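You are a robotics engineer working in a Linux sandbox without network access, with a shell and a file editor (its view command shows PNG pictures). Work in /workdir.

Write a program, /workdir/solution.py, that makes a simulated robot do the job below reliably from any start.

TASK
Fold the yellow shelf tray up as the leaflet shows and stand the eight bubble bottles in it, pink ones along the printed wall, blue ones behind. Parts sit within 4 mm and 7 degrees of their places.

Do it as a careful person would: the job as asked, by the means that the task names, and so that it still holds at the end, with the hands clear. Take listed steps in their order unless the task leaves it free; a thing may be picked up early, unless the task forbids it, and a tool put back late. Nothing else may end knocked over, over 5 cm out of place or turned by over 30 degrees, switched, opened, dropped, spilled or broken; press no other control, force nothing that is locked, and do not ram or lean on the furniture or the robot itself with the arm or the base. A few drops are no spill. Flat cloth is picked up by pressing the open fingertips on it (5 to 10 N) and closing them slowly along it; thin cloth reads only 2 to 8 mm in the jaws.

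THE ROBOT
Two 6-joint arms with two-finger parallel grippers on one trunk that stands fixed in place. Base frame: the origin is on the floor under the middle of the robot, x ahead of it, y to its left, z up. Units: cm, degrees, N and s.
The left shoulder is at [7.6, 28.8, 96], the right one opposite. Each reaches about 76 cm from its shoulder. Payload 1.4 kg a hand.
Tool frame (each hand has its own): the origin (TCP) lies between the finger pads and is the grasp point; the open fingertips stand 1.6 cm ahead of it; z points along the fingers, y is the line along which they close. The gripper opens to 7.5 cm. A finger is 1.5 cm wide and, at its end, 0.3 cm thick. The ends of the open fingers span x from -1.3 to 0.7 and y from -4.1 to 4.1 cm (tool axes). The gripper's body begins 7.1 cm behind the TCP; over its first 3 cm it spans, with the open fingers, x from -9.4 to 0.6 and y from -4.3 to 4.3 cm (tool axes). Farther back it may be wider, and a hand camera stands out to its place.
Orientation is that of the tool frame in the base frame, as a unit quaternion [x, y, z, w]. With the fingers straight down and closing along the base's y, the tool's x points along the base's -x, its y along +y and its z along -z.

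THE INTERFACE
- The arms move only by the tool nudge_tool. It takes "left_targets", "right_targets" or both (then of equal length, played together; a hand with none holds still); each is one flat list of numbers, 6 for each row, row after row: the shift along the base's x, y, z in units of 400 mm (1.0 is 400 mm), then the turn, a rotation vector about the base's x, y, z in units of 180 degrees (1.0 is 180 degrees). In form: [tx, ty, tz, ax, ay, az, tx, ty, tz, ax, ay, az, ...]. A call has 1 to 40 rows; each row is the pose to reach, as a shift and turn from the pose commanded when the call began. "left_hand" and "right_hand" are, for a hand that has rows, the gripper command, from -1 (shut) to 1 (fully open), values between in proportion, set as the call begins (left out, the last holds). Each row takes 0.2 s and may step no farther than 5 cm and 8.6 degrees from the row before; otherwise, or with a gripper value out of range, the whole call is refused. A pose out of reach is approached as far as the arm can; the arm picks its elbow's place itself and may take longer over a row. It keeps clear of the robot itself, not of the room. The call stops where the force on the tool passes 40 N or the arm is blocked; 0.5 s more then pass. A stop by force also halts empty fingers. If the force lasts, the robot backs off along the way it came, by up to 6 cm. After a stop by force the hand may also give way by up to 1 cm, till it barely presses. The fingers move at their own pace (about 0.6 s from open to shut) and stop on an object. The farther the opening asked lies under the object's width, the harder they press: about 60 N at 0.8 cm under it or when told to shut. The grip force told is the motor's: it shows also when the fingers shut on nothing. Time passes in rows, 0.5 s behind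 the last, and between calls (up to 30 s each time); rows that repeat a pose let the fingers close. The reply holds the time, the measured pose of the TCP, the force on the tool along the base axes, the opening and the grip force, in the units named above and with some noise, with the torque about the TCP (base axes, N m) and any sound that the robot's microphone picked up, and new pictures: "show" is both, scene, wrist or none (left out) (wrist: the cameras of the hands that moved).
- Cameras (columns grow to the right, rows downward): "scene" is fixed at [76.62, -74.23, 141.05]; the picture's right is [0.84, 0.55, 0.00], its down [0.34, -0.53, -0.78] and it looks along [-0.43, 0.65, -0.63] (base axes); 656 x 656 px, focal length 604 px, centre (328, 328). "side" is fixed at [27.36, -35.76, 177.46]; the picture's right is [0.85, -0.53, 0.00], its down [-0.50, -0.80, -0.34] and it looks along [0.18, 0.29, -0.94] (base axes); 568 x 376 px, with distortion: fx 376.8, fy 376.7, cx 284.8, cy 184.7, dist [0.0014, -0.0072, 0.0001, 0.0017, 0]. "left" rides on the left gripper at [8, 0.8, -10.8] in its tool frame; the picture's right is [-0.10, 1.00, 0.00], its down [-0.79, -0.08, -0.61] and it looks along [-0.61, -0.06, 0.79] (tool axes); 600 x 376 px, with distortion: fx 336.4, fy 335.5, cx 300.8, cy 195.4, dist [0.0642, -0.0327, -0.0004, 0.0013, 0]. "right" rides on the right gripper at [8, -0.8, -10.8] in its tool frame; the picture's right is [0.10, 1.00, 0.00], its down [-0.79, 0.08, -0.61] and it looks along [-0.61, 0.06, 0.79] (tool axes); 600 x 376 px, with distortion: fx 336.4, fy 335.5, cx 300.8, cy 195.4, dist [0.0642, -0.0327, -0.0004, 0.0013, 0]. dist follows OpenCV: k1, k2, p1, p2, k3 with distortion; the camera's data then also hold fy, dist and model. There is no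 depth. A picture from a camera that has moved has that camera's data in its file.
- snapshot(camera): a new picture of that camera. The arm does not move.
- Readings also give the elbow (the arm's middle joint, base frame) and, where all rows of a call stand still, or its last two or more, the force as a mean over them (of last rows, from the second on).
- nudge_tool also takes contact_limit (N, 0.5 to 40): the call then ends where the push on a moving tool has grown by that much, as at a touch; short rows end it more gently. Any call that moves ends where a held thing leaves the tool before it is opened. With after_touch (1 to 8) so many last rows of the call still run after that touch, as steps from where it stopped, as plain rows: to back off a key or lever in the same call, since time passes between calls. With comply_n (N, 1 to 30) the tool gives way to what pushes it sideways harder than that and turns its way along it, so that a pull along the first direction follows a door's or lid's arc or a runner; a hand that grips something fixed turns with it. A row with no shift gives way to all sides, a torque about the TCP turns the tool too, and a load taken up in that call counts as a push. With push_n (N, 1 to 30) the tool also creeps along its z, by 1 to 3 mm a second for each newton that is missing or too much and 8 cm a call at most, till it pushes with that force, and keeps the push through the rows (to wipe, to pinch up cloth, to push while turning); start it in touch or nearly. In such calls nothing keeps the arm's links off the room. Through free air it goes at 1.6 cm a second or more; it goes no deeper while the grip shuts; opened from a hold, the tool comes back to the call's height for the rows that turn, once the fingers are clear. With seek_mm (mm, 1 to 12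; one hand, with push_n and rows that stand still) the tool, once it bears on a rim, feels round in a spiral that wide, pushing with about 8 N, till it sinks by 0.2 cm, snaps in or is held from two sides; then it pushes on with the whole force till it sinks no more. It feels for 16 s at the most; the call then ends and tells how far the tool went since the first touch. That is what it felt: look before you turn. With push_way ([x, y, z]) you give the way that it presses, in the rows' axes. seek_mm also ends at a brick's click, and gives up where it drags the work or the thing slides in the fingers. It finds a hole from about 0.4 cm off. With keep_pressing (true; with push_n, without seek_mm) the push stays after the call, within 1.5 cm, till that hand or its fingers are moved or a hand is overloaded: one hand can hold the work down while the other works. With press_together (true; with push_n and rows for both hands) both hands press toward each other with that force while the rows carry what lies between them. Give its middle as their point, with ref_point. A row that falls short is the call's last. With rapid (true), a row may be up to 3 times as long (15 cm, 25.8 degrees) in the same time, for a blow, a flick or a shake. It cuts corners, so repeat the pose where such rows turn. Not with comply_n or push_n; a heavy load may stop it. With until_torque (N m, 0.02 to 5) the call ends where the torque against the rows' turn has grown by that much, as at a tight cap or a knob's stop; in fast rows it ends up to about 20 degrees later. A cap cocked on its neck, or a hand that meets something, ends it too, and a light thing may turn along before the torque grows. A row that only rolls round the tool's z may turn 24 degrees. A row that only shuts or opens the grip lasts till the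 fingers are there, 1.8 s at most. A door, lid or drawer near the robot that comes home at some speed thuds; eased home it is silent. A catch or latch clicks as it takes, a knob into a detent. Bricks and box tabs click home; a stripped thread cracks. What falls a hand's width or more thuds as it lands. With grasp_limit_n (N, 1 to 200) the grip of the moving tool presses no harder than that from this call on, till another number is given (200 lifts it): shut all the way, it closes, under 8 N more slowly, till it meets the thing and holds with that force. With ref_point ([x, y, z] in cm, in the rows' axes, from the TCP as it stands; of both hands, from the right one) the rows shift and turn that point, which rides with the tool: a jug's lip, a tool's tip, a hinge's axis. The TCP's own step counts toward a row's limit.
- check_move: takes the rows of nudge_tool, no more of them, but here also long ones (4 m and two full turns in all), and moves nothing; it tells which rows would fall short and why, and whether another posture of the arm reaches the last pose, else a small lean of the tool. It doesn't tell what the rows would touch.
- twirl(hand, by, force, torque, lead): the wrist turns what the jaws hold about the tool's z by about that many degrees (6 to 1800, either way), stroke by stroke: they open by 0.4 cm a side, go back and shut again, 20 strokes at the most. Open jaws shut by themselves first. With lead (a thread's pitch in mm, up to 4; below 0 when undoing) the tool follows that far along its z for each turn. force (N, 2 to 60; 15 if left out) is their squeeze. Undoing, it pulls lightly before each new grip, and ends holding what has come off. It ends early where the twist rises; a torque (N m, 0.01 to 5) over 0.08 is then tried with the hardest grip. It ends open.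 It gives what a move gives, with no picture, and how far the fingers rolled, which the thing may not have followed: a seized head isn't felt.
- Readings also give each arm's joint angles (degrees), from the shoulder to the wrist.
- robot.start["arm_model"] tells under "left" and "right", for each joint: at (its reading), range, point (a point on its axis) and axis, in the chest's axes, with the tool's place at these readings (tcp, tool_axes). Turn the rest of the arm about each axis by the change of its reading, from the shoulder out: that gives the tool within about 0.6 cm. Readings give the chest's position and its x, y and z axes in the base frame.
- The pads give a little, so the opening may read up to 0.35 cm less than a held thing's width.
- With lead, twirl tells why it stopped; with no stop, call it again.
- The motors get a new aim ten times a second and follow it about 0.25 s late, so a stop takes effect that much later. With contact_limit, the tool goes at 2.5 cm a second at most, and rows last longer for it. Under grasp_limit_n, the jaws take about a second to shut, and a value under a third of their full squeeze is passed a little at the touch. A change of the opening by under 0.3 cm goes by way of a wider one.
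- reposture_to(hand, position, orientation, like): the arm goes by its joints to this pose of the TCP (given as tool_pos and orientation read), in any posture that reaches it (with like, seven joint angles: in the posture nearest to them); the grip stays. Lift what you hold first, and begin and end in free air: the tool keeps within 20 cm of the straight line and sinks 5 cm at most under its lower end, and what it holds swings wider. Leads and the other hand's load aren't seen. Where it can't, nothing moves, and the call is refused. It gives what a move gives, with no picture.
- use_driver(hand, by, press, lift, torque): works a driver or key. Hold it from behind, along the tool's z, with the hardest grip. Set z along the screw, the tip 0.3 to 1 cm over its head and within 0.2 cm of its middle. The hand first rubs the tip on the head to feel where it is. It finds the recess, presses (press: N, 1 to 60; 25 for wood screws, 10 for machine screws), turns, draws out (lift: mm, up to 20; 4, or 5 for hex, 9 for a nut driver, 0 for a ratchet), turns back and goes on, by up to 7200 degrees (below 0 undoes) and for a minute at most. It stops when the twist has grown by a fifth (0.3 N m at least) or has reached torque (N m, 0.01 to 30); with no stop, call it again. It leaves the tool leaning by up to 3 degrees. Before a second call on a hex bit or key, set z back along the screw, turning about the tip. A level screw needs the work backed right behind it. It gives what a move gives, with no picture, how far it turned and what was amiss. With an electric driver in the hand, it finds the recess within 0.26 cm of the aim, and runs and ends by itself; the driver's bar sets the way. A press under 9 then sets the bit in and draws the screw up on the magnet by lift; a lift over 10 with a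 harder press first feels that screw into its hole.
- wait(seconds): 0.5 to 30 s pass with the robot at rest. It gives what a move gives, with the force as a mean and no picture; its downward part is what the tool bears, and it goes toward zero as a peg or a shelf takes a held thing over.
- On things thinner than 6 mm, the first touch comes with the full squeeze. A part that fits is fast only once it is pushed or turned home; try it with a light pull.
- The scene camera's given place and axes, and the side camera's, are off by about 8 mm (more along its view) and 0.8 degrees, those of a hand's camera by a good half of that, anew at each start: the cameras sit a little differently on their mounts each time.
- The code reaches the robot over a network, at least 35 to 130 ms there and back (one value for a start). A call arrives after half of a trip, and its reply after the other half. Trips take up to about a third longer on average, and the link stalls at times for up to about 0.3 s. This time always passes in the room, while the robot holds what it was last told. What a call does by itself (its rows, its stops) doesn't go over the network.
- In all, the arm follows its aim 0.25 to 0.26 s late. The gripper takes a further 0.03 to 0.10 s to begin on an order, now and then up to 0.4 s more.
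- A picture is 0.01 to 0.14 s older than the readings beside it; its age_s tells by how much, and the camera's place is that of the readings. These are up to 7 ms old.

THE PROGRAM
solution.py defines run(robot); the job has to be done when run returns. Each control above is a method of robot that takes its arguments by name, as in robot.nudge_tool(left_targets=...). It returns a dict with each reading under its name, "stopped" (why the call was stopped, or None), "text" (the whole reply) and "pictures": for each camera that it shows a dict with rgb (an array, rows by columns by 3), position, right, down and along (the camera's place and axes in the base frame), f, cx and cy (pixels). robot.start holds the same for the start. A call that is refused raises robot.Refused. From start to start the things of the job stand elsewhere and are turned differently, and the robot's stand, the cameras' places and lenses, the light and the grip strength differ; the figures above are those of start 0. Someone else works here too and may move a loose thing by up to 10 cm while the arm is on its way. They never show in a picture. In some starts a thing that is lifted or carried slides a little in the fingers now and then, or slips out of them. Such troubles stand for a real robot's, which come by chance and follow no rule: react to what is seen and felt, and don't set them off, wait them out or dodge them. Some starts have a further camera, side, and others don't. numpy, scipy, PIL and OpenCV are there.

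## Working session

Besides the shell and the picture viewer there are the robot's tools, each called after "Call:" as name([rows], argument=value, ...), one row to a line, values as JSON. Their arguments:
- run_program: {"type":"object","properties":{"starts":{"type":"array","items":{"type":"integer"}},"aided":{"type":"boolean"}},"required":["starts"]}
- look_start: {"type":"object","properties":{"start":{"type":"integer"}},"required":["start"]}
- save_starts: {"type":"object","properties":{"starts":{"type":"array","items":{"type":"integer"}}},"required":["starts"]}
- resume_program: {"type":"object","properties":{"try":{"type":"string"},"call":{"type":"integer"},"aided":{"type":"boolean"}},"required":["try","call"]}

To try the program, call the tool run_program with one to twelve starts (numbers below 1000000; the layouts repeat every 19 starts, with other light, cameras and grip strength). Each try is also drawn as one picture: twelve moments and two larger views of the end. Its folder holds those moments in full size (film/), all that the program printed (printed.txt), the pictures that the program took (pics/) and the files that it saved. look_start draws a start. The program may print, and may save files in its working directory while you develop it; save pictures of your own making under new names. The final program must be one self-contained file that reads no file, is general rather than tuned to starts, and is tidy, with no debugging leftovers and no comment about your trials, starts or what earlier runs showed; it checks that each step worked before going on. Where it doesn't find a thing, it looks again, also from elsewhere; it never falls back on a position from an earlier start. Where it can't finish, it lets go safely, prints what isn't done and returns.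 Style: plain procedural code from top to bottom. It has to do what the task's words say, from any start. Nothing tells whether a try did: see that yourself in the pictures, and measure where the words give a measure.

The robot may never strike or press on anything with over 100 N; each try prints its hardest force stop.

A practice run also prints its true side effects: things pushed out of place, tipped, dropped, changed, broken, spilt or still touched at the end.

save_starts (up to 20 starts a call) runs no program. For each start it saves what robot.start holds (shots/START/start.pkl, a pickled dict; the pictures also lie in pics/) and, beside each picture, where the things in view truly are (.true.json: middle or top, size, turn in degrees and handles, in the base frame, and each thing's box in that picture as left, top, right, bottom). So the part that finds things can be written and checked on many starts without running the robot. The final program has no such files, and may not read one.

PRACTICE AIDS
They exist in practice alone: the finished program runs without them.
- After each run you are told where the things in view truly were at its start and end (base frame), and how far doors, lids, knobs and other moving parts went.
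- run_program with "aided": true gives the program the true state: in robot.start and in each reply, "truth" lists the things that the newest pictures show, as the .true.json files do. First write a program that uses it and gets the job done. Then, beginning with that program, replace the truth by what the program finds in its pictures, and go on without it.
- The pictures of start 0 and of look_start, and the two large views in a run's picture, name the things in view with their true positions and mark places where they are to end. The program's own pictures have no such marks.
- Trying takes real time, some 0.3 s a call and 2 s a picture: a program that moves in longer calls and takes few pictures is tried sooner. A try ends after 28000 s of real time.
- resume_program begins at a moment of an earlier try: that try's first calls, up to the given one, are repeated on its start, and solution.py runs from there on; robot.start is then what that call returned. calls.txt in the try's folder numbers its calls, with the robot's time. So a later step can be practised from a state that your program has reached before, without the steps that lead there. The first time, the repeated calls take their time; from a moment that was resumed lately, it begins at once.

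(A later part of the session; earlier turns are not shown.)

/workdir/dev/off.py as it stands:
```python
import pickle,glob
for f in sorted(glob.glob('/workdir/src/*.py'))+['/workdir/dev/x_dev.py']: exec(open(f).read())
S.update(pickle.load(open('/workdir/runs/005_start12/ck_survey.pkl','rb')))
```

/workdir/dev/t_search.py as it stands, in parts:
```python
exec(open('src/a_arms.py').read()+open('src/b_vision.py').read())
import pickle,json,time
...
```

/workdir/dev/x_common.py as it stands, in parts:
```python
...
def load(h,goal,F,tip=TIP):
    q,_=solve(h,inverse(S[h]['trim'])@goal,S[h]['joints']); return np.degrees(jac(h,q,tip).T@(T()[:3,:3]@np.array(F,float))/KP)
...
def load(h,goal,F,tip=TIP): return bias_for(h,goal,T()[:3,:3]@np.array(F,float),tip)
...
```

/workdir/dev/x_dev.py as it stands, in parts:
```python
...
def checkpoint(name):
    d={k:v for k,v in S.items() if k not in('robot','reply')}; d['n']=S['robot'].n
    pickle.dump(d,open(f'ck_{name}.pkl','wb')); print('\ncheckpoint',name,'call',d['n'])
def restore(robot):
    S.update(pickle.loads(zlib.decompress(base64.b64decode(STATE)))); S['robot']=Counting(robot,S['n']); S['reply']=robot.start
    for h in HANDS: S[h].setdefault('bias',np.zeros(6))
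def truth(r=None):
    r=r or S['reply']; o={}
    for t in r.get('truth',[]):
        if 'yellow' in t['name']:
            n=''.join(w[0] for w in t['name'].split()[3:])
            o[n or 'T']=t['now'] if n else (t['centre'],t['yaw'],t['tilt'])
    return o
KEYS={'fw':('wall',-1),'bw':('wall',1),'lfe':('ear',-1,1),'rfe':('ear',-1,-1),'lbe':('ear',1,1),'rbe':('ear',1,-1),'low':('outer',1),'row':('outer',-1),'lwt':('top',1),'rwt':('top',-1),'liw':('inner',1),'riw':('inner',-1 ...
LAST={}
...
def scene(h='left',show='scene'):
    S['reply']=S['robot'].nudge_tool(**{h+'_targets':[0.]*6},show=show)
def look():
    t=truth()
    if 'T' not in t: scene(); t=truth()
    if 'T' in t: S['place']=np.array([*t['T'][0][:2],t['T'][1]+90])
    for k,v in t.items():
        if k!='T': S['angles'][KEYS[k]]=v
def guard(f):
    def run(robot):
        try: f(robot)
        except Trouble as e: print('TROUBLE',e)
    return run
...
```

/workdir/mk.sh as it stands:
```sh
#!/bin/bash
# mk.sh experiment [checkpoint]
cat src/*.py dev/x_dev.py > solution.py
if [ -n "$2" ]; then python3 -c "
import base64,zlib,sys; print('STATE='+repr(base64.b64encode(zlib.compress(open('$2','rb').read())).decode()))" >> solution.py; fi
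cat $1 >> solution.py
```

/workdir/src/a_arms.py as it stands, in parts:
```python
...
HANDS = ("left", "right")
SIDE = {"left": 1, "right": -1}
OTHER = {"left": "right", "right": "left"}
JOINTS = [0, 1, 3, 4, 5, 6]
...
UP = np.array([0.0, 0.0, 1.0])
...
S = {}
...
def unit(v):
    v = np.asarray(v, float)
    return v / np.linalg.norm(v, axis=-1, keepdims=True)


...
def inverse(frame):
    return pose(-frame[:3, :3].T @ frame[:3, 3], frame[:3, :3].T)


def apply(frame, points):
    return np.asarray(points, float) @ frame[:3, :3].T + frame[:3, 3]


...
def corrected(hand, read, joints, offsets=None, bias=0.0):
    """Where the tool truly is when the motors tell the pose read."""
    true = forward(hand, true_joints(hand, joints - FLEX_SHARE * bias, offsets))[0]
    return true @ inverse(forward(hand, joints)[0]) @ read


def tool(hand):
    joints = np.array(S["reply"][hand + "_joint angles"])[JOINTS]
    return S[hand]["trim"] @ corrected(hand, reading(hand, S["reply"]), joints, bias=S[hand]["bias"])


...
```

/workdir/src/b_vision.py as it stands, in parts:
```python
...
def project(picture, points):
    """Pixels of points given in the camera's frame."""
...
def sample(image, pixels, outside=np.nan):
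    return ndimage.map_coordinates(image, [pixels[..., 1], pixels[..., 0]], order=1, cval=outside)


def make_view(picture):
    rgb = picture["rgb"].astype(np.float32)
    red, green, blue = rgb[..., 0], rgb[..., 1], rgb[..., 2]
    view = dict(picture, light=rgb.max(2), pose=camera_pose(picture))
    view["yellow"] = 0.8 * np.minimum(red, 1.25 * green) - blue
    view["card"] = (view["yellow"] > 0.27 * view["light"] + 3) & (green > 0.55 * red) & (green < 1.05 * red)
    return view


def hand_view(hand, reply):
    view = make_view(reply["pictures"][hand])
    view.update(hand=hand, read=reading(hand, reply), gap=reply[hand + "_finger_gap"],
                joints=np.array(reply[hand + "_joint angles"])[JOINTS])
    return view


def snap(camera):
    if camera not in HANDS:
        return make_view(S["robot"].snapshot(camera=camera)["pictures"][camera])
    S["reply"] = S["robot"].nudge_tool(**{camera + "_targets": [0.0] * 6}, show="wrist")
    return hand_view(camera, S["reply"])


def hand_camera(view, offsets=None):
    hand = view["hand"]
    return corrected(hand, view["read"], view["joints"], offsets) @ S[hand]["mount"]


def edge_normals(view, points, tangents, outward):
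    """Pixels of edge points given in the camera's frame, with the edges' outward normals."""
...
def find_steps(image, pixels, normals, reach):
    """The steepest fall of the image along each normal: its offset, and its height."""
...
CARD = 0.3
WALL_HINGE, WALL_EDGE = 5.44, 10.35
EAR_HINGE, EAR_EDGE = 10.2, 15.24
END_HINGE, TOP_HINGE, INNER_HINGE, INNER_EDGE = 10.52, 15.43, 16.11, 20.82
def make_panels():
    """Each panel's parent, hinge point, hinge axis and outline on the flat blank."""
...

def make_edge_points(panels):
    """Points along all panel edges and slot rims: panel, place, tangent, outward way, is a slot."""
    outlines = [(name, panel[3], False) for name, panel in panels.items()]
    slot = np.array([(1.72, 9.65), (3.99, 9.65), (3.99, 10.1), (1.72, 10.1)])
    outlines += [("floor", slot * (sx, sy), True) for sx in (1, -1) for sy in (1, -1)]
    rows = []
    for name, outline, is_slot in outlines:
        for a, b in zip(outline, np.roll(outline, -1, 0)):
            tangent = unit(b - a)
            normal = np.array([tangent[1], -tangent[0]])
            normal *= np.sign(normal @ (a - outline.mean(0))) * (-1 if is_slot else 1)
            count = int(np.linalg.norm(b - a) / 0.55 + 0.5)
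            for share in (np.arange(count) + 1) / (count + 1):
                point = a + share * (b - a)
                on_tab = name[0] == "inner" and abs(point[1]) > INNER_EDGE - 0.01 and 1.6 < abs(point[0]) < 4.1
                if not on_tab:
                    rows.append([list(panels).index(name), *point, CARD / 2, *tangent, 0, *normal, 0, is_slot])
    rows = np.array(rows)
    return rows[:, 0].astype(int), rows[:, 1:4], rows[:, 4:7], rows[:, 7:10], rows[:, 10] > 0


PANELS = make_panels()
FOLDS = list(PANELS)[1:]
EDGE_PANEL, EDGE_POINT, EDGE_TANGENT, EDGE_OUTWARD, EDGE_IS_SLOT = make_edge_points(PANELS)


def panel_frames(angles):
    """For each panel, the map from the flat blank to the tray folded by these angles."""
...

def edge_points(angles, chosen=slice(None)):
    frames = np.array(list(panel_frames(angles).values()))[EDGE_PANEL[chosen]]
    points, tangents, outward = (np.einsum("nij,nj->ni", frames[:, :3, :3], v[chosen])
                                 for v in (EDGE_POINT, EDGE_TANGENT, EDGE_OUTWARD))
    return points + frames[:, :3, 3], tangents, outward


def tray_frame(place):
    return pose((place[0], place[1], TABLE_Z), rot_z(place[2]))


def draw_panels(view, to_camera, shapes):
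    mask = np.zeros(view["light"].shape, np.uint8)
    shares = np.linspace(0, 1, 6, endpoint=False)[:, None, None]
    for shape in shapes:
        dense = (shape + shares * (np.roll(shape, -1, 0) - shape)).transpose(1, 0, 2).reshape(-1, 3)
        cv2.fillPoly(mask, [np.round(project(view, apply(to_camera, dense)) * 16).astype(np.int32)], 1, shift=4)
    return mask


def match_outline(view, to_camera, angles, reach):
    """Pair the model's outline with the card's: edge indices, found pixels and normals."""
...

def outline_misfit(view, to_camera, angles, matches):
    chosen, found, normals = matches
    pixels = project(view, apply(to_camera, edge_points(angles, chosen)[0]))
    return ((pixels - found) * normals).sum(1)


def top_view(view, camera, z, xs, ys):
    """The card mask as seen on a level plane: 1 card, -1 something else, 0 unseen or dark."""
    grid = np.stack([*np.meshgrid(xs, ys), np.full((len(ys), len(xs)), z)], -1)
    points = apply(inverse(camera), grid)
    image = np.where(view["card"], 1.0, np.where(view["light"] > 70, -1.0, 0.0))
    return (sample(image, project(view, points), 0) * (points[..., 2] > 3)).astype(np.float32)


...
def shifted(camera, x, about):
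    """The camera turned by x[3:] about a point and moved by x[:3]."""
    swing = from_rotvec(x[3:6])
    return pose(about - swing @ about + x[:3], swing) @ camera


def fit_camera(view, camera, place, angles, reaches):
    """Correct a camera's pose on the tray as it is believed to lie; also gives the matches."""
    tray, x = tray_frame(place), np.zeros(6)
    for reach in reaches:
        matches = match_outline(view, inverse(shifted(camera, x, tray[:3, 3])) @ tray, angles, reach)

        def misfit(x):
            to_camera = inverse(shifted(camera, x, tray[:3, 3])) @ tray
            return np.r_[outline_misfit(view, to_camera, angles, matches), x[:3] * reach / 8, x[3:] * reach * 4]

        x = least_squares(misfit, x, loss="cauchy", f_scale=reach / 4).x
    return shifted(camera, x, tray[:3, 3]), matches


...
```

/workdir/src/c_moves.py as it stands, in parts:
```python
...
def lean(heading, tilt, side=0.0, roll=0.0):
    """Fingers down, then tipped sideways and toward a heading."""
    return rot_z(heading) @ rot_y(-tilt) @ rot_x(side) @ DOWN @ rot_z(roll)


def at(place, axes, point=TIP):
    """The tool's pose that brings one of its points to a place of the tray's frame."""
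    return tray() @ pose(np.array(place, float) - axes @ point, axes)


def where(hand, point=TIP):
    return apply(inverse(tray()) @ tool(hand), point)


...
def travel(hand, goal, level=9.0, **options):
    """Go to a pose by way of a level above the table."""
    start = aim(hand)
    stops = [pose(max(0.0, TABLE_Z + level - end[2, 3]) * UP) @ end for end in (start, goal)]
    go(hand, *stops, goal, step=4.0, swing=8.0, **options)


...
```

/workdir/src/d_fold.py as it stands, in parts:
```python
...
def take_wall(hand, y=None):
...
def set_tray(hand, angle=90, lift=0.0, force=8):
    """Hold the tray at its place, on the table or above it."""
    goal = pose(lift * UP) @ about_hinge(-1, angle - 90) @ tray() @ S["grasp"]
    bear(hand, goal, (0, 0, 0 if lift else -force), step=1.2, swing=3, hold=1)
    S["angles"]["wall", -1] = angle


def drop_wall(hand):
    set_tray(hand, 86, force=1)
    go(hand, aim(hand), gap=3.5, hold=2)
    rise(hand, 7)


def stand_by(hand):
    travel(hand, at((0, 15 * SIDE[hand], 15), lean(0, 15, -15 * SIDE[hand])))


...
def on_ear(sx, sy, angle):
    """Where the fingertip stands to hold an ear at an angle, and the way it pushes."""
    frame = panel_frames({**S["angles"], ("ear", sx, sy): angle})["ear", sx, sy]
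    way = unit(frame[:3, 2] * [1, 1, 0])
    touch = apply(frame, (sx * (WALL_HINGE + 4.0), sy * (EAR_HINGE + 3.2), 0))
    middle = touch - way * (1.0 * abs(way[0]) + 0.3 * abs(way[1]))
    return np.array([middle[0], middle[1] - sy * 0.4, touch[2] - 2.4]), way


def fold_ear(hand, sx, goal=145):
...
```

View /workdir/pics/a.png

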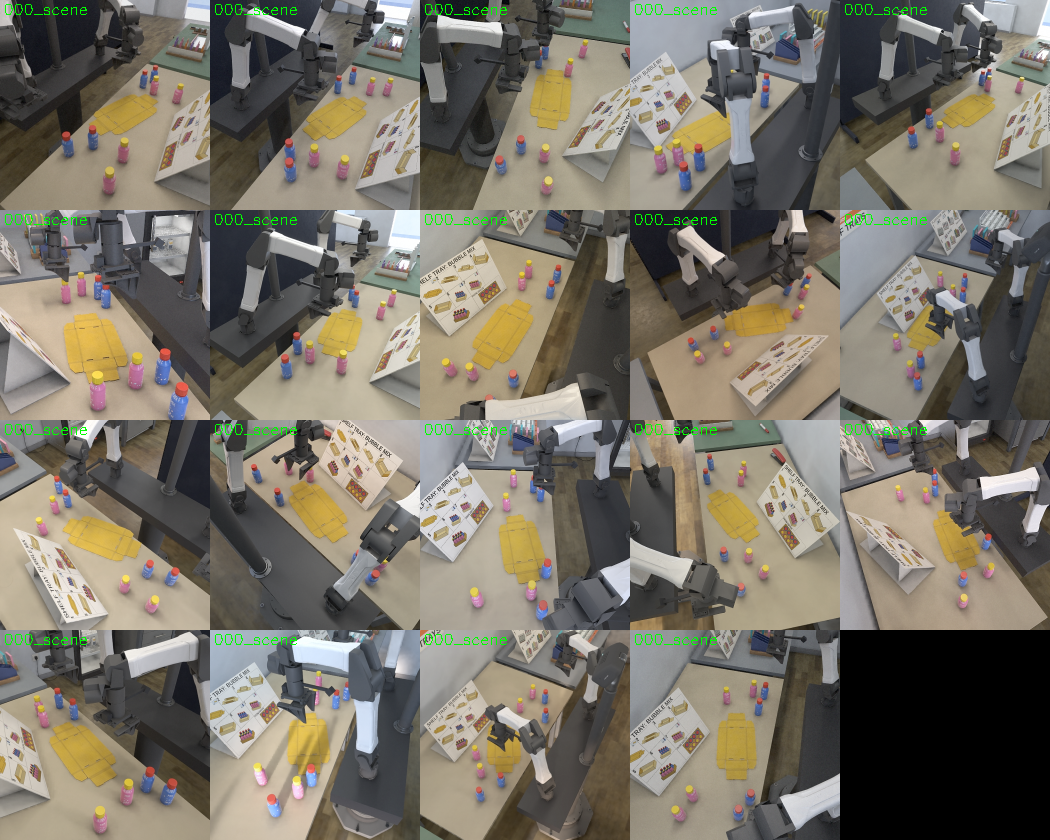

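```bash
cd /workdir && cp src/b_vision.py dev/b_vision_old.py && python3 - <<'E'
s=open('src/b_vision.py').read()
s=s.replace('''    view["yellow"] = 0.8 * np.minimum(red, 1.25 * green) - blue
    view["card"] = (view["yellow"] > 0.27 * view["light"] + 3) & (green > 0.55 * red) & (green < 1.05 * red)
    return view
''','''    view["yellow"] = (0.8 * np.minimum(red, 1.25 * green) - blue) / (view["light"] + 10)
    view["card"] = (view["yellow"] > 0.27) & (green > 0.55 * red) & (green < 1.05 * red)
    return view
''')
s=s.replace('''                joints=np.array(reply[hand + "_joint angles"])[JOINTS])
    return view
''','''                joints=np.array(reply[hand + "_joint angles"])[JOINTS], bias=S[hand]["bias"],
                hands=[(tool(each), reply[each + "_finger_gap"]) for each in HANDS])
    return view
''')
s=s.replace('''view["joints"], offsets) @ S[hand]["mount"]
''','''view["joints"], offsets, view["bias"]) @ S[hand]["mount"]


FINGER = np.array([(0.7, 0, 1.7), (-0.8, 0, 1.7), (0.7, 0.4, 1.7), (0.7, 2.5, -5.1), (0.7, 0, -7.1), (0.7, 2.5, -7.1),
                   (-7, 0, -5.3), (-7, 2, -7.1)])
PALM = np.array([(x, y, z) for x in (-9.4, 0.7) for y in (-4.5, 4.5) for z in (-7.1, -12)])
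STALK = np.array([(x, y, z) for x in (0, 10) for y in (-2.3, 2.3) for z in (-9, -14)])


def mask_hands(view):
    """The pixels that the robot's own hands cover."""
    mask, to_camera = np.zeros(view["light"].shape, np.uint8), inverse(hand_camera(view))
    for hand, (frame, gap) in zip(HANDS, view["hands"]):
        parts = [(FINGER + [0, gap / 2, 0]) * [1, side, 1] for side in (1, -1)]
        for part in parts + ([] if hand == view["hand"] else [PALM, STALK]):
            points = apply(to_camera @ frame, part)
            if points[:, 2].max() > 3:
                cv2.fillConvexPoly(mask, cv2.convexHull(project(view, points).astype(np.int32)), 1)
    return cv2.dilate(mask, np.ones((13, 13))).astype(np.float32)
''')
a=s.index('def make_edge_points'); b=s.index('PANELS = make_panels()')
s=s[:a]+'''def make_edge_points(panels):
    """Points along all panel edges and slot rims: panel, place, tangent, outward way, kind."""
    outlines = [(name, panel[3], False) for name, panel in panels.items()]
    slot = np.array([(1.72, 9.65), (3.99, 9.65), (3.99, 10.1), (1.72, 10.1)])
    outlines += [("floor", slot * (sx, sy), True) for sx in (1, -1) for sy in (1, -1)]
    rows = []
    for name, outline, is_slot in outlines:
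        for a, b in zip(outline, np.roll(outline, -1, 0)):
            tangent = unit(b - a)
            normal = np.array([tangent[1], -tangent[0]])
            normal *= np.sign(normal @ (a - outline.mean(0))) * (-1 if is_slot else 1)
            creased = (a[1] == b[1] and abs(a[1]) not in (EAR_EDGE, INNER_EDGE)) or abs(a[0]) == abs(b[0]) == WALL_HINGE
            kind = SLOT if is_slot else CREASE if creased else CUT
            count = int(np.linalg.norm(b - a) / 0.5 + 0.5)
            for share in (np.arange(count) + 1) / (count + 1):
                point = a + share * (b - a)
                on_tab = name[0] == "inner" and abs(point[1]) > INNER_EDGE - 0.01 and 1.6 < abs(point[0]) < 4.1
                if not on_tab:
                    rows.append([list(panels).index(name), *point, CARD / 2, *tangent, 0, *normal, 0, kind])
    rows = np.array(rows)
    return rows[:, 0].astype(int), rows[:, 1:4], rows[:, 4:7], rows[:, 7:10], rows[:, 10]


CUT, CREASE, SLOT = range(3)
'''+s[b:]
s=s.replace('EDGE_IS_SLOT = make','EDGE_KIND = make')
a=s.index('def edge_points'); b=s.index('def tray_frame')
s=s[:a]+'''def borne_by(names):
    """Which edge points move when one of these creases folds."""
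    moving = set(names)
    for name in FOLDS:
        if PANELS[name][0] in moving:
            moving.add(name)
    return np.array([name in moving for name in PANELS])[EDGE_PANEL]


'''+s[b:]
a=s.index('def draw_panels'); b=s.index('def top_view')
s=s[:a]+'''def panel_maps(to_camera, angles):
    return to_camera @ np.array(list(panel_frames(angles).values()))


def carry(maps, vectors, shift=1):
    return np.einsum("nij,nj->ni", maps[:, :3, :3], vectors) + shift * maps[:, :3, 3]


def card_depth(maps, points):
    """Depth of the nearest panel on the camera's ray through each point."""
    nearest = np.full(len(points), np.inf)
    for frame, (_, _, _, outline) in zip(maps, PANELS.values()):
        eye, rays = inverse(frame)[:3, 3], points @ frame[:3, :3]
        share = (CARD / 2 - eye[2]) / (rays[:, 2] + 1e-9)
        hits = (eye[:2] + share[:, None] * rays[:, :2])[:, None] - outline
        sides = np.roll(outline, -1, 0) - outline
        turns = hits[..., 0] * sides[:, 1] - hits[..., 1] * sides[:, 0]
        inside = ((turns > 0).all(1) | (turns < 0).all(1)) & (share > 0)
        nearest = np.where(inside, np.minimum(nearest, share * points[:, 2]), nearest)
    return nearest


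def match_edges(view, to_camera, angles, reach, chosen=slice(None)):
    """Pair the rims of the panels' faces with the picture's; also tells how many should show."""
    maps = panel_maps(to_camera, angles)
    panel, kind, flat = EDGE_PANEL[chosen], EDGE_KIND[chosen], EDGE_POINT[chosen]
    facing = -(unit(carry(maps[panel], flat)) * maps[panel, :3, 2]).sum(1)
    flat = flat + np.sign(facing)[:, None] * UP * CARD / 2
    points, outward = carry(maps[panel], flat), carry(maps[panel], EDGE_OUTWARD[chosen], 0)
    pixels, normals = edge_normals(view, points, carry(maps[panel], EDGE_TANGENT[chosen], 0), outward)
    pixel = points[:, 2] / view["f"]
    beyond = card_depth(maps, points + np.c_[normals, np.zeros(len(normals))] * (0.2 + 3 * pixel[:, None]))
    cut_shows = -(unit(points) * outward).sum(1) * CARD > 1.5 * pixel
    expected = (np.isinf(beyond) | ((kind == CUT) & cut_shows) | ((kind == SLOT) & (reach <= 6)))
    expected &= (card_depth(maps, points) > points[:, 2] - 0.5) & (points[:, 2] > 3) & (np.abs(facing) > 0.06)
    offset, height = find_steps(view["yellow"], pixels, normals, reach)
    found = pixels + offset[:, None] * normals
    expected &= sample(view["covered"], pixels, 1) < 0.5
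    good = expected & (height > 0.12) & (sample(view["covered"], found, 1) < 0.5)
    good &= sample(view["yellow"], found - 2 * normals, 0) > 0.3
    return (panel[good], flat[good], found[good], normals[good]), expected.sum()


def edge_misfit(view, to_camera, angles, matches):
    panel, flat, found, normals = matches
    return ((project(view, carry(panel_maps(to_camera, angles)[panel], flat)) - found) * normals).sum(1)


'''+s[b:]
s=s.replace("matches = match_outline(view, inverse(shifted(camera, x, tray[:3, 3])) @ tray, angles, reach)","matches = match_edges(view, inverse(shifted(camera, x, tray[:3, 3])) @ tray, angles, reach)[0]").replace('outline_misfit','edge_misfit')
s+='''

def fit_tray(views, cameras, reaches, chosen=slice(None), slack=3.0):
    """Refine the tray's place and folds; gives the cameras as corrected and the share of edges that agree."""
    prior = np.r_[S["place"], [S["angles"][name] for name in FOLDS], np.zeros(6 * len(views))]
    spread = np.r_[3, 3, 10, [slack] * len(FOLDS), [0.2, 0.2, 0.3, 0.02, 0.02, 0.01] * len(views)]

    def unpack(x):
        tray, nudges = tray_frame(x), x[3 + len(FOLDS):].reshape(-1, 6)
        moved = [shifted(camera, nudge, tray[:3, 3]) for camera, nudge in zip(cameras, nudges)]
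        return moved, [inverse(camera) @ tray for camera in moved], dict(zip(FOLDS, x[3:]))

    def errors(x):
        _, frames, angles = unpack(x)
        return np.concatenate([edge_misfit(view, frame, angles, match)
                               for view, frame, (match, _) in zip(views, frames, matches)])

    def misfit(z):
        error = errors(prior + z * spread) / scale
        return np.r_[0.5 * np.sign(error) * np.sqrt(np.log1p(error ** 2)), z]

    z = np.zeros(len(prior))
    for reach in reaches:
        _, frames, angles = unpack(prior + z * spread)
        matches = [match_edges(view, frame, angles, reach, chosen) for view, frame in zip(views, frames)]
        scale = max(0.7, reach / 4)
        z = least_squares(misfit, z, max_nfev=6).x
    x = prior + z * spread
    moved, _, S["angles"] = unpack(x)
    S["place"] = x[:3]
    return moved, (np.abs(errors(x)) < 1.5).sum() / max(40, sum(count for _, count in matches))


def scan_fold(views, cameras, name, span):
    """The angle of one crease that the pictures bear out best, and the share of its edges that agree."""
    chosen, best = borne_by([name]), (-np.inf, None, 0)
    for angle in np.arange(*span, 2.5):
        angles, found, expected = {**S["angles"], name: angle}, 0, 0
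        for view, camera in zip(views, cameras):
            frame = inverse(camera) @ tray_frame(S["place"])
            matches, count = match_edges(view, frame, angles, 3, chosen)
            found += np.exp(-edge_misfit(view, frame, angles, matches) ** 2 / 6).sum()
            expected += count
        if found - 0.4 * expected > best[0]:
            best = (found - 0.4 * expected, angle, found / max(expected, 6))
    return best[1:]


def track(views, spans=None):
    """Update the tray's place and folds; the creases named in spans may stand anywhere in their span."""
    spans = spans or {}
    cameras = [hand_camera(view) for view in views]
    cameras, _ = fit_tray(views, cameras, (24, 14, 8, 4), ~borne_by(spans))
    for name, span in spans.items():
        S["angles"][name], _ = scan_fold(views, cameras, name, span)
    return fit_tray(views, cameras, (5, 3))[1]
'''
s=s.replace('''    return hand_view(camera, S["reply"])''','''    return hand_view(camera, S["reply"])''')
open('src/b_vision.py','w').write(s)
E
cat > dev/t2.py <<'E'
exec(open('/workdir/dev/off.py').read())
import time
V,st,tr=pickle.load(open('runs/065_start12/v_ears.pkl','rb')); S.update(st); print(tr)
def draw(v,cam):
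    im=(255*(v['rgb'][...,::-1]/255.)**.7).astype('u1').copy(); im[v['covered']>0]//=2
    fr=inverse(cam)@tray_frame(S['place']); m,n=match_edges(v,fr,S['angles'],3)
    for sh in outlines(S['angles']):
        P=apply(fr,sh)
        if P[:,2].min()>2: cv2.polylines(im,[np.round(project(v,P)*16).astype(np.int32)],True,(255,80,0),1,cv2.LINE_AA,4)
    for p in m[2]: cv2.circle(im,tuple(np.round(p).astype(int)),1,(0,0,255),-1)
    return im
ims=[]
for i,v in enumerate(V[:5]):
    v.update(make_view(v)); h=v['hand']; v['bias']=S[h]['bias']
    v['hands']=[(corrected(x,w['read'],w['joints'],bias=S[x]['bias']),w['gap']) for x,w in (('left',v if h=='left' else V[0]),('right',V[1]))]
    v['covered']=mask_hands(v)
for idx in ([0],[1],[2],[3],[4],[1,3]):
    S['place']=st['place'].copy()+[0,0,0]; S['angles']=dict(st['angles']); 
    for sx in (1,-1):
        for sy in (1,-1): S['angles']['ear',sx,sy]=85
    t=time.time(); vs=[V[i] for i in idx]
    sup=track(vs,{('ear',sx,1):(-5,150) for sx in (1,-1)})
    print(idx,round(sup,2),S['place'],{k:round(S['angles'][KEYS[k]],1) for k in ('fw','bw','lfe','lbe','rfe','rbe','low')},round(time.time()-t,1))
    cams,_=fit_tray(vs,[hand_camera(v) for v in vs],(8,4,3)); ims.append(draw(vs[-1],cams[-1]))
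cv2.imwrite('pics/a.png',cv2.resize(np.vstack([np.hstack(ims[i:i+2]) for i in (0,2)]),None,fx=.9,fy=.9,interpolation=cv2.INTER_AREA))
E
python3 dev/t2.py
```

```text
{'T': ([42.3, -1.0, 74.2], -97.0, 0), 'rfe': 98.9, 'fw': 90.8, 'row': 0.4, 'rbe': 76.9, 'rwt': -0.1, 'bw': 80.0, 'riw': -0.1}
[0] 0.8 [42.59  0.07 -6.13] {'fw': np.float64(91.3), 'bw': np.float64(80.0), 'lfe': np.float64(-5.0), 'lbe': np.float64(54.7), 'rfe': np.float64(85.0), 'rbe': np.float64(81.5), 'low': np.float64(-0.9)} 0.4
[1] 0.62 [42.22 -0.6  -4.63] {'fw': np.float64(90.4), 'bw': np.float64(79.5), 'lfe': np.float64(94.9), 'lbe': np.float64(50.7), 'rfe': np.float64(85.0), 'rbe': np.float64(84.9), 'low': np.float64(0.6)} 0.4
[2] 0.69 [42.48  0.21 -5.98] {'fw': np.float64(91.3), 'bw': np.float64(77.1), 'lfe': np.float64(-5.0), 'lbe': np.float64(55.3), 'rfe': np.float64(85.0), 'rbe': np.float64(81.9), 'low': np.float64(1.1)} 0.4
[3] 0.55 [42.68  0.25 -5.78] {'fw': np.float64(90.2), 'bw': np.float64(80.2), 'lfe': np.float64(147.7), 'lbe': np.float64(28.2), 'rfe': np.float64(85.0), 'rbe': np.float64(84.5), 'low': np.float64(1.2)} 0.4
[4] 0.77 [42.32 -0.04 -6.85] {'fw': np.float64(91.3), 'bw': np.float64(78.1), 'lfe': np.float64(-5.0), 'lbe': np.float64(55.0), 'rfe': np.float64(85.0), 'rbe': np.float64(82.6), 'low': np.float64(0.5)} 0.4
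[1, 3] 0.52 [42.52  0.03 -5.45] {'fw': np.float64(90.2), 'bw': np.float64(79.1), 'lfe': np.float64(106.3), 'lbe': np.float64(56.7), 'rfe': np.float64(85.1), 'rbe': np.float64(80.1), 'low': np.float64(0.8)} 0.9
```

View /workdir/pics/a.png

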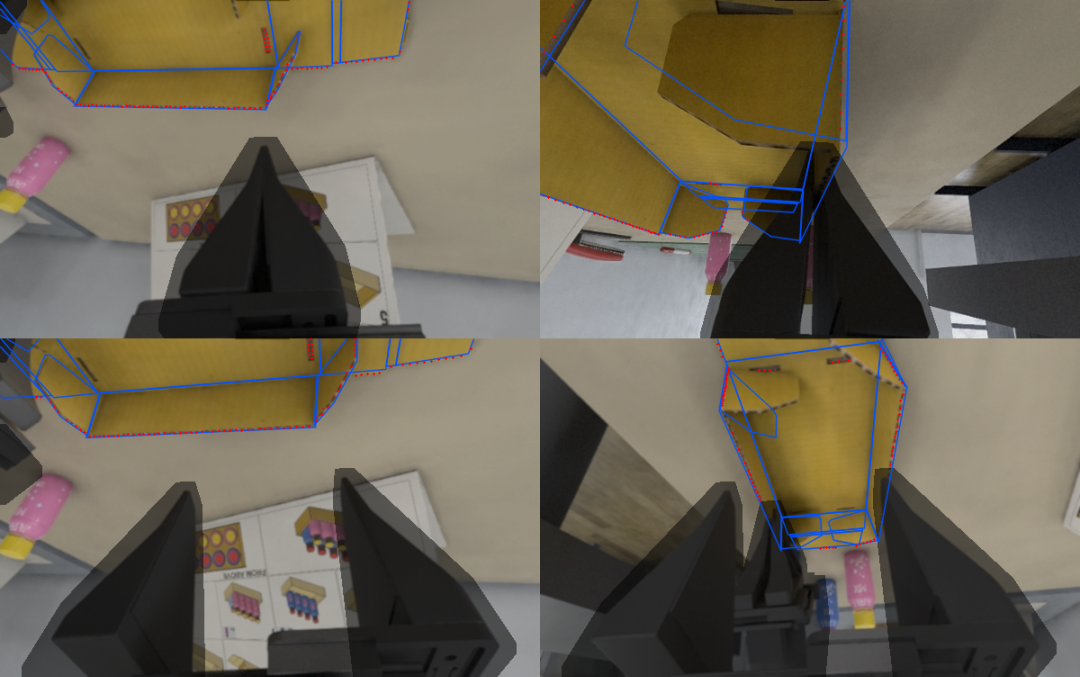

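```bash
cd /workdir && cat > dev/t3.py <<'E'
src=open('dev/t2.py').read(); exec(src[:src.index('for idx in')])
S['place']=st['place'].copy()+[.13,.96,1.1]; S['angles']=dict(st['angles']); print(S['place'])
S['angles'].update({KEYS[k]:v for k,v in dict(lfe=102.3,lbe=53.7,rfe=99,rbe=77,fw=90.8,bw=80).items()})
v=V[3]; a=draw(v,hand_camera(v)); cams,sup=fit_tray([v],[hand_camera(v)],(8,4,3)); b=draw(v,cams[0]); print(sup,S['place'],S['angles'])
c=np.dstack([np.clip(v['yellow']*350,0,255).astype('u1')]*3)
cv2.imwrite('pics/a.png',cv2.resize(np.hstack([x[:250,190:420] for x in (a,b,c)]),None,fx=1.7,fy=1.7,interpolation=cv2.INTER_CUBIC))
E
python3 dev/t3.py
```

```text
{'T': ([42.3, -1.0, 74.2], -97.0, 0), 'rfe': 98.9, 'fw': 90.8, 'row': 0.4, 'rbe': 76.9, 'rwt': -0.1, 'bw': 80.0, 'riw': -0.1}
[42.23 -0.14 -5.9 ]
0.5209580838323353 [42.49  0.11 -6.49] {('wall', 1): np.float64(79.35385905521028), ('ear', 1, 1): np.float64(53.71193736732407), ('ear', 1, -1): np.float64(76.75013969292033), ('wall', -1): np.float64(91.79635427229242), ('ear', -1, 1): np.float64(102.12652974460251), ('ear', -1, -1): np.float64(99.0), ('outer', 1): np.float64(0.9124114990839222), ('top', 1): np.float64(-2.6709680273350543e-18), ('inner', 1): np.float64(5.7432663427742864e-18), ('outer', -1): np.float64(-0.03905934151978174), ('top', -1): np.float64(-0.328861252623597), ('inner', -1): np.float64(-0.29967266388339053)}
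```

View /workdir/pics/a.png

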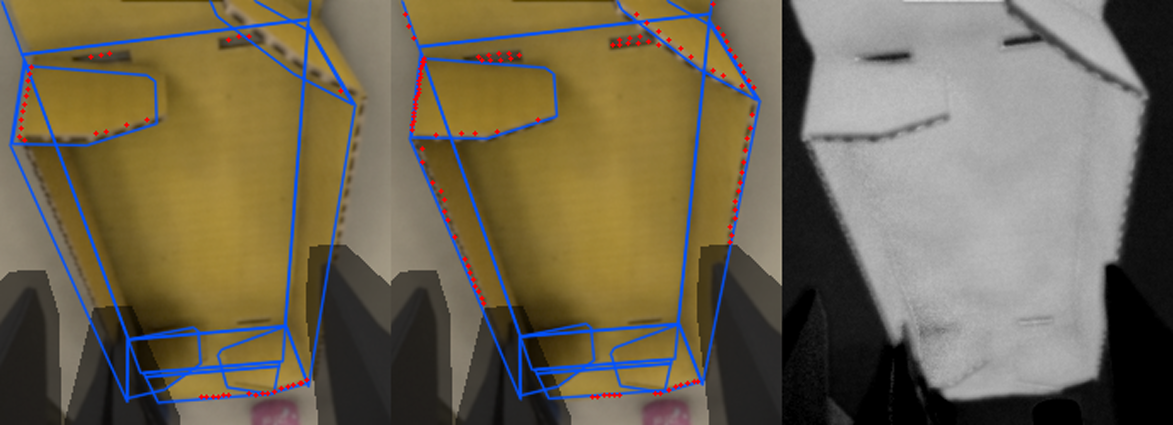

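```bash
cd /workdir && python3 - <<'E'
s=open('src/b_vision.py').read()
s=s.replace('''    view["yellow"] = (0.8 * np.minimum(red, 1.25 * green) - blue) / (view["light"] + 10)
''','''    around = cv2.morphologyEx(cv2.GaussianBlur(view["light"], (0, 0), 0.8), cv2.MORPH_CLOSE, np.ones((7, 7)))
    view["yellow"] = cv2.GaussianBlur(0.8 * np.minimum(red, 1.25 * green) - blue, (0, 0), 0.6) / (around + 10)
''')
s=s.replace("(height > 0.12)","(height > 0.08)").replace("(reach <= 6)","(reach <= 10)")
s=s.replace('''    return view


def snap''','''    return view


def snap''')
open('src/b_vision.py','w').write(s)
E
python3 dev/t2.py | sed 's/np.float64//g'; python3 dev/t3.py | cut -c1-60
```

```text
{'T': ([42.3, -1.0, 74.2], -97.0, 0), 'rfe': 98.9, 'fw': 90.8, 'row': 0.4, 'rbe': 76.9, 'rwt': -0.1, 'bw': 80.0, 'riw': -0.1}
[0] 0.98 [42.63  0.02 -5.64] {'fw': (90.9), 'bw': (79.1), 'lfe': (103.4), 'lbe': (54.6), 'rfe': (85.0), 'rbe': (79.4), 'low': (0.6)} 0.4
[1] 0.62 [42.   -0.54 -3.43] {'fw': (90.5), 'bw': (79.8), 'lfe': (-5.0), 'lbe': (38.3), 'rfe': (85.0), 'rbe': (84.2), 'low': (0.6)} 0.4
[2] 0.86 [42.66  0.09 -5.15] {'fw': (91.3), 'bw': (78.1), 'lfe': (-5.0), 'lbe': (54.0), 'rfe': (85.0), 'rbe': (79.2), 'low': (1.4)} 0.4
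[3] 0.7 [42.69  0.3  -5.57] {'fw': (92.0), 'bw': (80.2), 'lfe': (108.4), 'lbe': (27.5), 'rfe': (85.0), 'rbe': (84.0), 'low': (1.2)} 0.4
[4] 0.9 [42.25 -0.07 -5.37] {'fw': (91.1), 'bw': (78.5), 'lfe': (105.0), 'lbe': (54.8), 'rfe': (85.0), 'rbe': (80.4), 'low': (1.4)} 0.4
[1, 3] 0.65 [42.54  0.06 -5.49] {'fw': (91.5), 'bw': (80.0), 'lfe': (105.6), 'lbe': (55.3), 'rfe': (85.0), 'rbe': (78.4), 'low': (0.8)} 0.9
{'T': ([42.3, -1.0, 74.2], -97.0, 0), 'rfe': 98.9, 'fw': 90.
[42.23 -0.14 -5.9 ]
0.7575757575757576 [42.58  0.09 -5.92] {('wall', 1): np.floa
```

```bash
cd /workdir && python3 - <<'E'
s=open('src/b_vision.py').read()
s=s.replace('''match_edges(view, frame, angles, 3, chosen)
            found += np.exp(-edge_misfit(view, frame, angles, matches) ** 2 / 6).sum()''','''match_edges(view, frame, angles, 7, chosen)
            found += np.exp(-edge_misfit(view, frame, angles, matches) ** 2 / 30).sum()''')
s=s.replace('''    cameras = [hand_camera(view) for view in views]
    cameras, _ = fit_tray(views, cameras, (24''','''    cameras = [hand_camera(view) for view in views]
    for view in views:
        view["covered"] = mask_hands(view)
    cameras, _ = fit_tray(views, cameras, (24''')
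s=s.replace("    return fit_tray(views, cameras, (5, 3))[1]\n",'''    return fit_tray(views, [hand_camera(view) for view in views], (14, 8, 4, 3))[1]


def look(*hands, spans=None):
    return track([snap(hand) for hand in hands], spans)
''')
open('src/b_vision.py','w').write(s)
s=open('dev/x_dev.py').read()
a=s.index('def look():'); b=s.index('def guard')
s=s[:a]+'''OFF=np.array([.13,.96,1.1])
def tlook():
    scene(); t=truth()
    if 'T' in t: S['place']=np.array([*t['T'][0][:2],t['T'][1]+90])+OFF
    for k,v in t.items():
        if k!='T': S['angles'][KEYS[k]]=v
_track=track; NAME={v:k for k,v in KEYS.items()}
def track(views,spans=None):
    import copy
    if 'robot' not in S: return _track(views,spans)
    st=copy.deepcopy({k:v for k,v in S.items() if k not in('robot','reply')}); sup=_track(views,spans); t=truth()
    pickle.dump(([{k:v for k,v in w.items() if k not in('light','yellow','card','covered')} for w in views],st,spans,{**LAST,**t}),open(f"v_{S['robot'].n}.pkl",'wb'))
    print(f"\\n look{S['robot'].n} {sup:.2f}",S['place'],('d',S['place']-[*t['T'][0][:2],t['T'][1]+90]) [1] if 'T' in t else '',' '.join(f"{NAME[k]}={v:.0f}/{t.get(NAME[k],'')}" for k,v in S['angles'].items() if k in (spans or {}) or abs(v-t.get(NAME[k],v))>4))
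    return sup
'''+s[b:]
open('dev/x_dev.py','w').write(s)
s=open('src/d_fold.py').read()
s=s.replace("travel(hand, at((0, 15 * SIDE[hand], 15), lean(0, 15, -15 * SIDE[hand])))","travel(hand, at((-3, 13 * SIDE[hand], 14), lean(0, 2, -12 * SIDE[hand])), hold=1)")
s=s.replace("way * (1.0 * abs(way[0]) + 0.3 * abs(way[1]))","way * (1.4 * abs(way[0]) + 0.8 * abs(way[1]))")
open('src/d_fold.py','w').write(s)
E
python3 dev/t2.py | sed 's/np.float64//g'
cat > dev/e30.py <<'E'
@guard
def run(robot):
    restore(robot); tlook()
    stand_by('right'); look('right'); take_wall('left'); print(S['place'],truth().get('T'))
    S['place']=np.array([43,0,0.]); set_tray('left',force=3); set_tray('left'); 
    for h in ('right','left'):
        o=OTHER[h]
        if h=='left': drop_wall(h); stand_by(h); look(h,o); take_wall(o)
        stand_by(h); look(h)
        for sx in (1,-1): fold_ear(h,sx)
        stand_by(h); look(h,spans={('ear',sx,SIDE[h]):(-5,150) for sx in (1,-1)}); checkpoint('ears'+h)
E
./mk.sh dev/e30.py runs/063_start12/ck_walls.pkl
```

```text
{'T': ([42.3, -1.0, 74.2], -97.0, 0), 'rfe': 98.9, 'fw': 90.8, 'row': 0.4, 'rbe': 76.9, 'rwt': -0.1, 'bw': 80.0, 'riw': -0.1}
[0] 0.98 [42.62  0.03 -5.59] {'fw': (91.1), 'bw': (79.5), 'lfe': (102.9), 'lbe': (54.6), 'rfe': (85.0), 'rbe': (79.3), 'low': (0.7)} 0.5
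[1] 0.7 [41.98 -0.46 -3.3 ] {'fw': (88.9), 'bw': (79.7), 'lfe': (-5.0), 'lbe': (38.2), 'rfe': (87.6), 'rbe': (83.5), 'low': (0.6)} 0.5
[2] 0.86 [42.62  0.11 -5.02] {'fw': (91.3), 'bw': (78.5), 'lfe': (-5.0), 'lbe': (54.2), 'rfe': (85.0), 'rbe': (79.3), 'low': (1.6)} 0.5
[3] 0.76 [42.57  0.1  -5.8 ] {'fw': (93.3), 'bw': (79.1), 'lfe': (105.0), 'lbe': (53.4), 'rfe': (85.0), 'rbe': (84.1), 'low': (1.0)} 0.5
[4] 0.89 [42.25 -0.06 -5.39] {'fw': (91.3), 'bw': (78.7), 'lfe': (105.0), 'lbe': (54.8), 'rfe': (85.0), 'rbe': (80.4), 'low': (1.3)} 0.5
[1, 3] 0.74 [42.45  0.03 -5.52] {'fw': (92.4), 'bw': (79.4), 'lfe': (104.4), 'lbe': (53.7), 'rfe': (86.0), 'rbe': (77.8), 'low': (0.7)} 1.1
```

Call:
resume_program(try="063_start12", call=158, aided=true)

```text
start 12: the program ran to its end; ended at 426 s after 67 calls; force stops 0; side effects: shelf tray front is still touched; picture: runs/066_start12/film.png
truly, at the start (base frame, cm): yellow shelf tray middle [41.3, 5.9, 74.1], turned -96.0 degrees; small bubble bottle middle [30.9, 36.8, 79.9], turned -14.0 degrees; small bubble bottle middle [32.9, -22.4, 79.9], turned -9.0 degrees; small bubble bottle middle [32.3, 43.9, 79.9], turned 5.0 degrees; small bubble bottle middle [36.4, -37.4, 79.9], turned 78.0 degrees; small bubble bottle middle [43.8, -26.0, 79.9], turned 88.0 degrees; small bubble bottle middle [38.5, 32.4, 79.9], turned 24.0 degrees; small bubble bottle middle [57.7, -31.5, 79.9], turned -5.0 degrees; small bubble bottle middle [56.7, 45.2, 79.9], turned 160.0 degrees; yellow shelf tray left front ear middle [35.0, 19.3, 74.1], turned to -0.0 degrees (shut 90.0, open 0.0); yellow shelf tray right front ear middle [32.2, -5.7, 74.1], turned to 0.0 degrees (shut 90.0, open 0.0); yellow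 shelf tray right inner wall middle [39.2, -12.5, 74.1], turned to -0.0 degrees (shut 90.0, open 0.0); yellow shelf tray right wall top middle [39.5, -9.8, 74.1], turned to -0.0 degrees (shut 90.0, open 0.0); yellow shelf tray left outer wall middle [42.8, 18.9, 74.1], turned to 0.0 degrees (shut 90.0, open 0.0); yellow shelf tray left wall top middle [43.1, 21.6, 74.1], turned to -0.0 degrees (shut 90.0, open 0.0); yellow shelf tray right outer wall middle [39.8, -7.0, 74.1], turned to 0.0 degrees (shut 90.0, open 0.0)
truly, at the end (base frame, cm): yellow shelf tray middle [42.8, -1.0, 74.2], turned -94.0 degrees; small bubble bottle middle [30.9, 36.8, 79.9], turned -14.0 degrees; small bubble bottle middle [32.9, -22.4, 79.9], turned -9.0 degrees; small bubble bottle middle [32.3, 43.9, 79.9], turned 5.0 degrees; small bubble bottle middle [36.4, -37.4, 79.9], turned 78.0 degrees; small bubble bottle middle [43.8, -26.0, 79.9], turned 88.0 degrees; small bubble bottle middle [38.5, 32.4, 79.9], turned 24.0 degrees; small bubble bottle middle [57.7, -31.5, 79.9], turned -5.0 degrees; small bubble bottle middle [56.7, 45.2, 79.9], turned 160.0 degrees; yellow shelf tray front wall middle [37.4, -0.6, 76.6], turned to 90.0 degrees (shut 90.0, open 0.0); yellow shelf tray right front ear middle [39.1, -11.1, 76.5], turned to 86.7 degrees (shut 90.0, open 0.0); yellow shelf tray right outer wall middle [42.0, -14.0, 74.2], turned to 0.2 degrees (shut 90.0, open 0.0); yellow shelf tray right back ear middle [46.5, -13.2, 76.8], turned to 43.2 degrees (shut 90.0, open 0.0); yellow shelf tray back wall middle [48.9, -1.4, 76.5], turned to 74.4 degrees (shut 90.0, open 0.0); yellow shelf tray right wall top middle [41.8, -16.8, 74.2], turned to 1.1 degrees (shut 90.0, open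 0.0); yellow shelf tray left front ear middle [40.4, 9.4, 76.5], turned to 88.2 degrees (shut 90.0, open 0.0)
truly, parts that move: yellow shelf tray left front ear turns from 90 (shut) to 0 (open) degrees: -0 at the start, -1.2 to 149.7 on the way, 88.2 at the end; yellow shelf tray right front ear turns from 90 (shut) to 0 (open) degrees: 0 at the start, -1.2 to 147.2 on the way, 86.7 at the end; yellow shelf tray right inner wall turns from 90 (shut) to 0 (open) degrees: -0 at the start, -0.1 to -0 on the way, -0 at the end; yellow shelf tray right wall top turns from 90 (shut) to 0 (open) degrees: -0 at the start, -0.1 to 1.3 on the way, 1.1 at the end; yellow shelf tray left outer wall turns from 90 (shut) to 0 (open) degrees: 0 at the start, 0 to 0.2 on the way, 0.2 at the end; yellow shelf tray left wall top turns from 90 (shut) to 0 (open) degrees: -0 at the start, -0 to -0 on the way, 0 at the end; yellow shelf tray right outer wall turns from 90 (shut) to 0 (open) degrees: 0 at the start, -0.8 to 0.4 on the way, 0.2 at the end; yellow shelf tray right back ear turns from 90 (shut) to 0 (open) degrees: -1.2 at the start, -1.2 to 82.2 on the way, 43.2 at the end
1,1 H-2,6,13 [  4.05 -12.53   1.68]] [55  g0.0/44 F4,-11,2 H-1,5,12 [  4.04 -12.52   1.68]] [55  g0.0/44 F5,-10,1 H-1,6,13 [  4.03 -12.51   1.68]] [55 T=([41.8, -0.3, 74.2], -91.0, 0) g0.0/45 F4,-11,1 H-2,5,13 [  4.03 -12.5    1.68]] [55 rbe=24.2 g0.0/44 F4,-10,0 H-2,6,13 [  4.01 -12.48   1.69]] [held T=([41.8, -0.2, 74.2], -91.0, 1) rbe=82.2 g0.0/44 F0,-2,-0 H-2,3,13] [rest T=([41.8, -0.3, 74.2], -91.0, 0) rbe=43.4 g0.0/44 F0,1,-0 H-1,3,12]
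 [90 rfe=74.9 g0.0/45 F-3,-2,1 H-1,2,12 [ -2.87 -10.87   2.12]] [120 T=([41.8, -0.3, 74.1], -91.0, 0) rfe=96.2 g0.0/44 F-2,-2,0 H0,4,12 [-2.67 -9.57  2.09]] [140 T=([41.9, -0.3, 74.2], -91.0, 0) rfe=121.6 g0.0/44 F-1,-3,1 H-1,3,12 [-2.91 -8.54  2.08]] [160 rfe=145.8 g0.0/45 F-1,-2,2 H-2,3,12 [-3.46 -7.74  2.04]] [held rfe=147.2 g0.0/45 F0,-1,2 H-0,2,11] [rest rfe=86.8 g0.0/44 F-0,1,-0 H-1,3,12]

 look193 0.53 [42.71  0.31  0.  ] [0.81 0.61 1.  ] bw=94/81.6 lbe=5/-1.1 rbe=47/ fw=81/92.4 rfe=83/86.8 low=-9/0.2

checkpoint earsright call 193

 look199 0.67 [42.43  0.64  0.09] [0.53 0.94 2.09] 
 [pinch T=([42.4, -0.3, 74.2], -92.0, 0) fw=81.2 g0.18/58 F-2,-1,4 [-5.71 -4.17  2.15]]
 look205 0.51 [43.74  0.96  0.23] [1.14 1.26 2.23] bw=93/81.4 fw=79/89.2
 [85 T=([42.5, -0.3, 74.1], -91.0, 0) lbe=73.0 fw=89.3 g0.0/44 F2,1,-0 H-1,1,9 [ 1.94 11.07  1.41]] [110 T=([42.5, -0.4, 74.2], -92.0, 1) lbe=92.1 fw=90.3 g0.0/44 F-1,4,-1 H-0,0,9 [1.98 9.86 1.66]] [125 T=([42.7, -0.8, 74.3], -93.0, 2) lbe=94.1 fw=91.6 g0.0/43 F-1,6,0 H-1,-1,10 [2.4  9.3  1.74]] [135 T=([42.8, -1.0, 74.3], -94.0, 1) lbe=106.1 g0.0/44 F-1,6,-0 H1,-3,10 [2.96 8.96 1.71]] [140 T=([42.8, -1.0, 74.3], -94.0, 2) lbe=110.3 g0.0/44 F-2,7,0 H-1,-4,11 [3.2  8.87 1.76]] [155 T=([42.9, -1.1, 74.4], -95.0, 3) lbe=116.6 fw=92.6 g0.0/44 F-2,8,-2 H-0,-3,10 [3.66 8.7  1.83]] [held T=([43.0, -1.2, 74.4], -95.0, 3) lbe=118.6 g0.0/43 F-1,6,-3 H-1,-3,10] [rest T=([42.9, -1.1, 74.1], -95.0, 0) fw=90.0 lbe=69.1 g0.0/44 F-0,1,-0 H-0,-1,11]
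 [90 T=([42.9, -1.1, 74.2], -94.0, 0) lfe=66.9 g0.0/44 F-1,2,-0 H-1,-1,12 [-3.03 10.94  2.34]] [120 lfe=88.0 g0.0/44 F-2,2,1 H-0,-1,10 [-2.74  9.6   2.34]] [140 T=([42.8, -1.1, 74.2], -94.0, 0) lfe=120.2 g0.0/43 F-1,2,2 H-1,-2,11 [-3.    8.58  2.26]] [155 T=([42.8, -1.0, 74.2], -94.0, 0) lfe=148.0 g0.0/44 F0,2,2 H-0,-2,10 [-3.47  7.91  2.18]] [held lfe=149.7 g0.0/44 F2,2,2 H1,-2,11] [rest lfe=88.2 g0.0/44 F0,-0,-1 H1,-1,10]

 look225 0.76 [43.26  0.1  -1.5 ] [0.46 1.1  2.5 ] bw=81/74.4 lbe=65/ fw=78/90.0 lfe=83/88.2

checkpoint earsleft call 225
```

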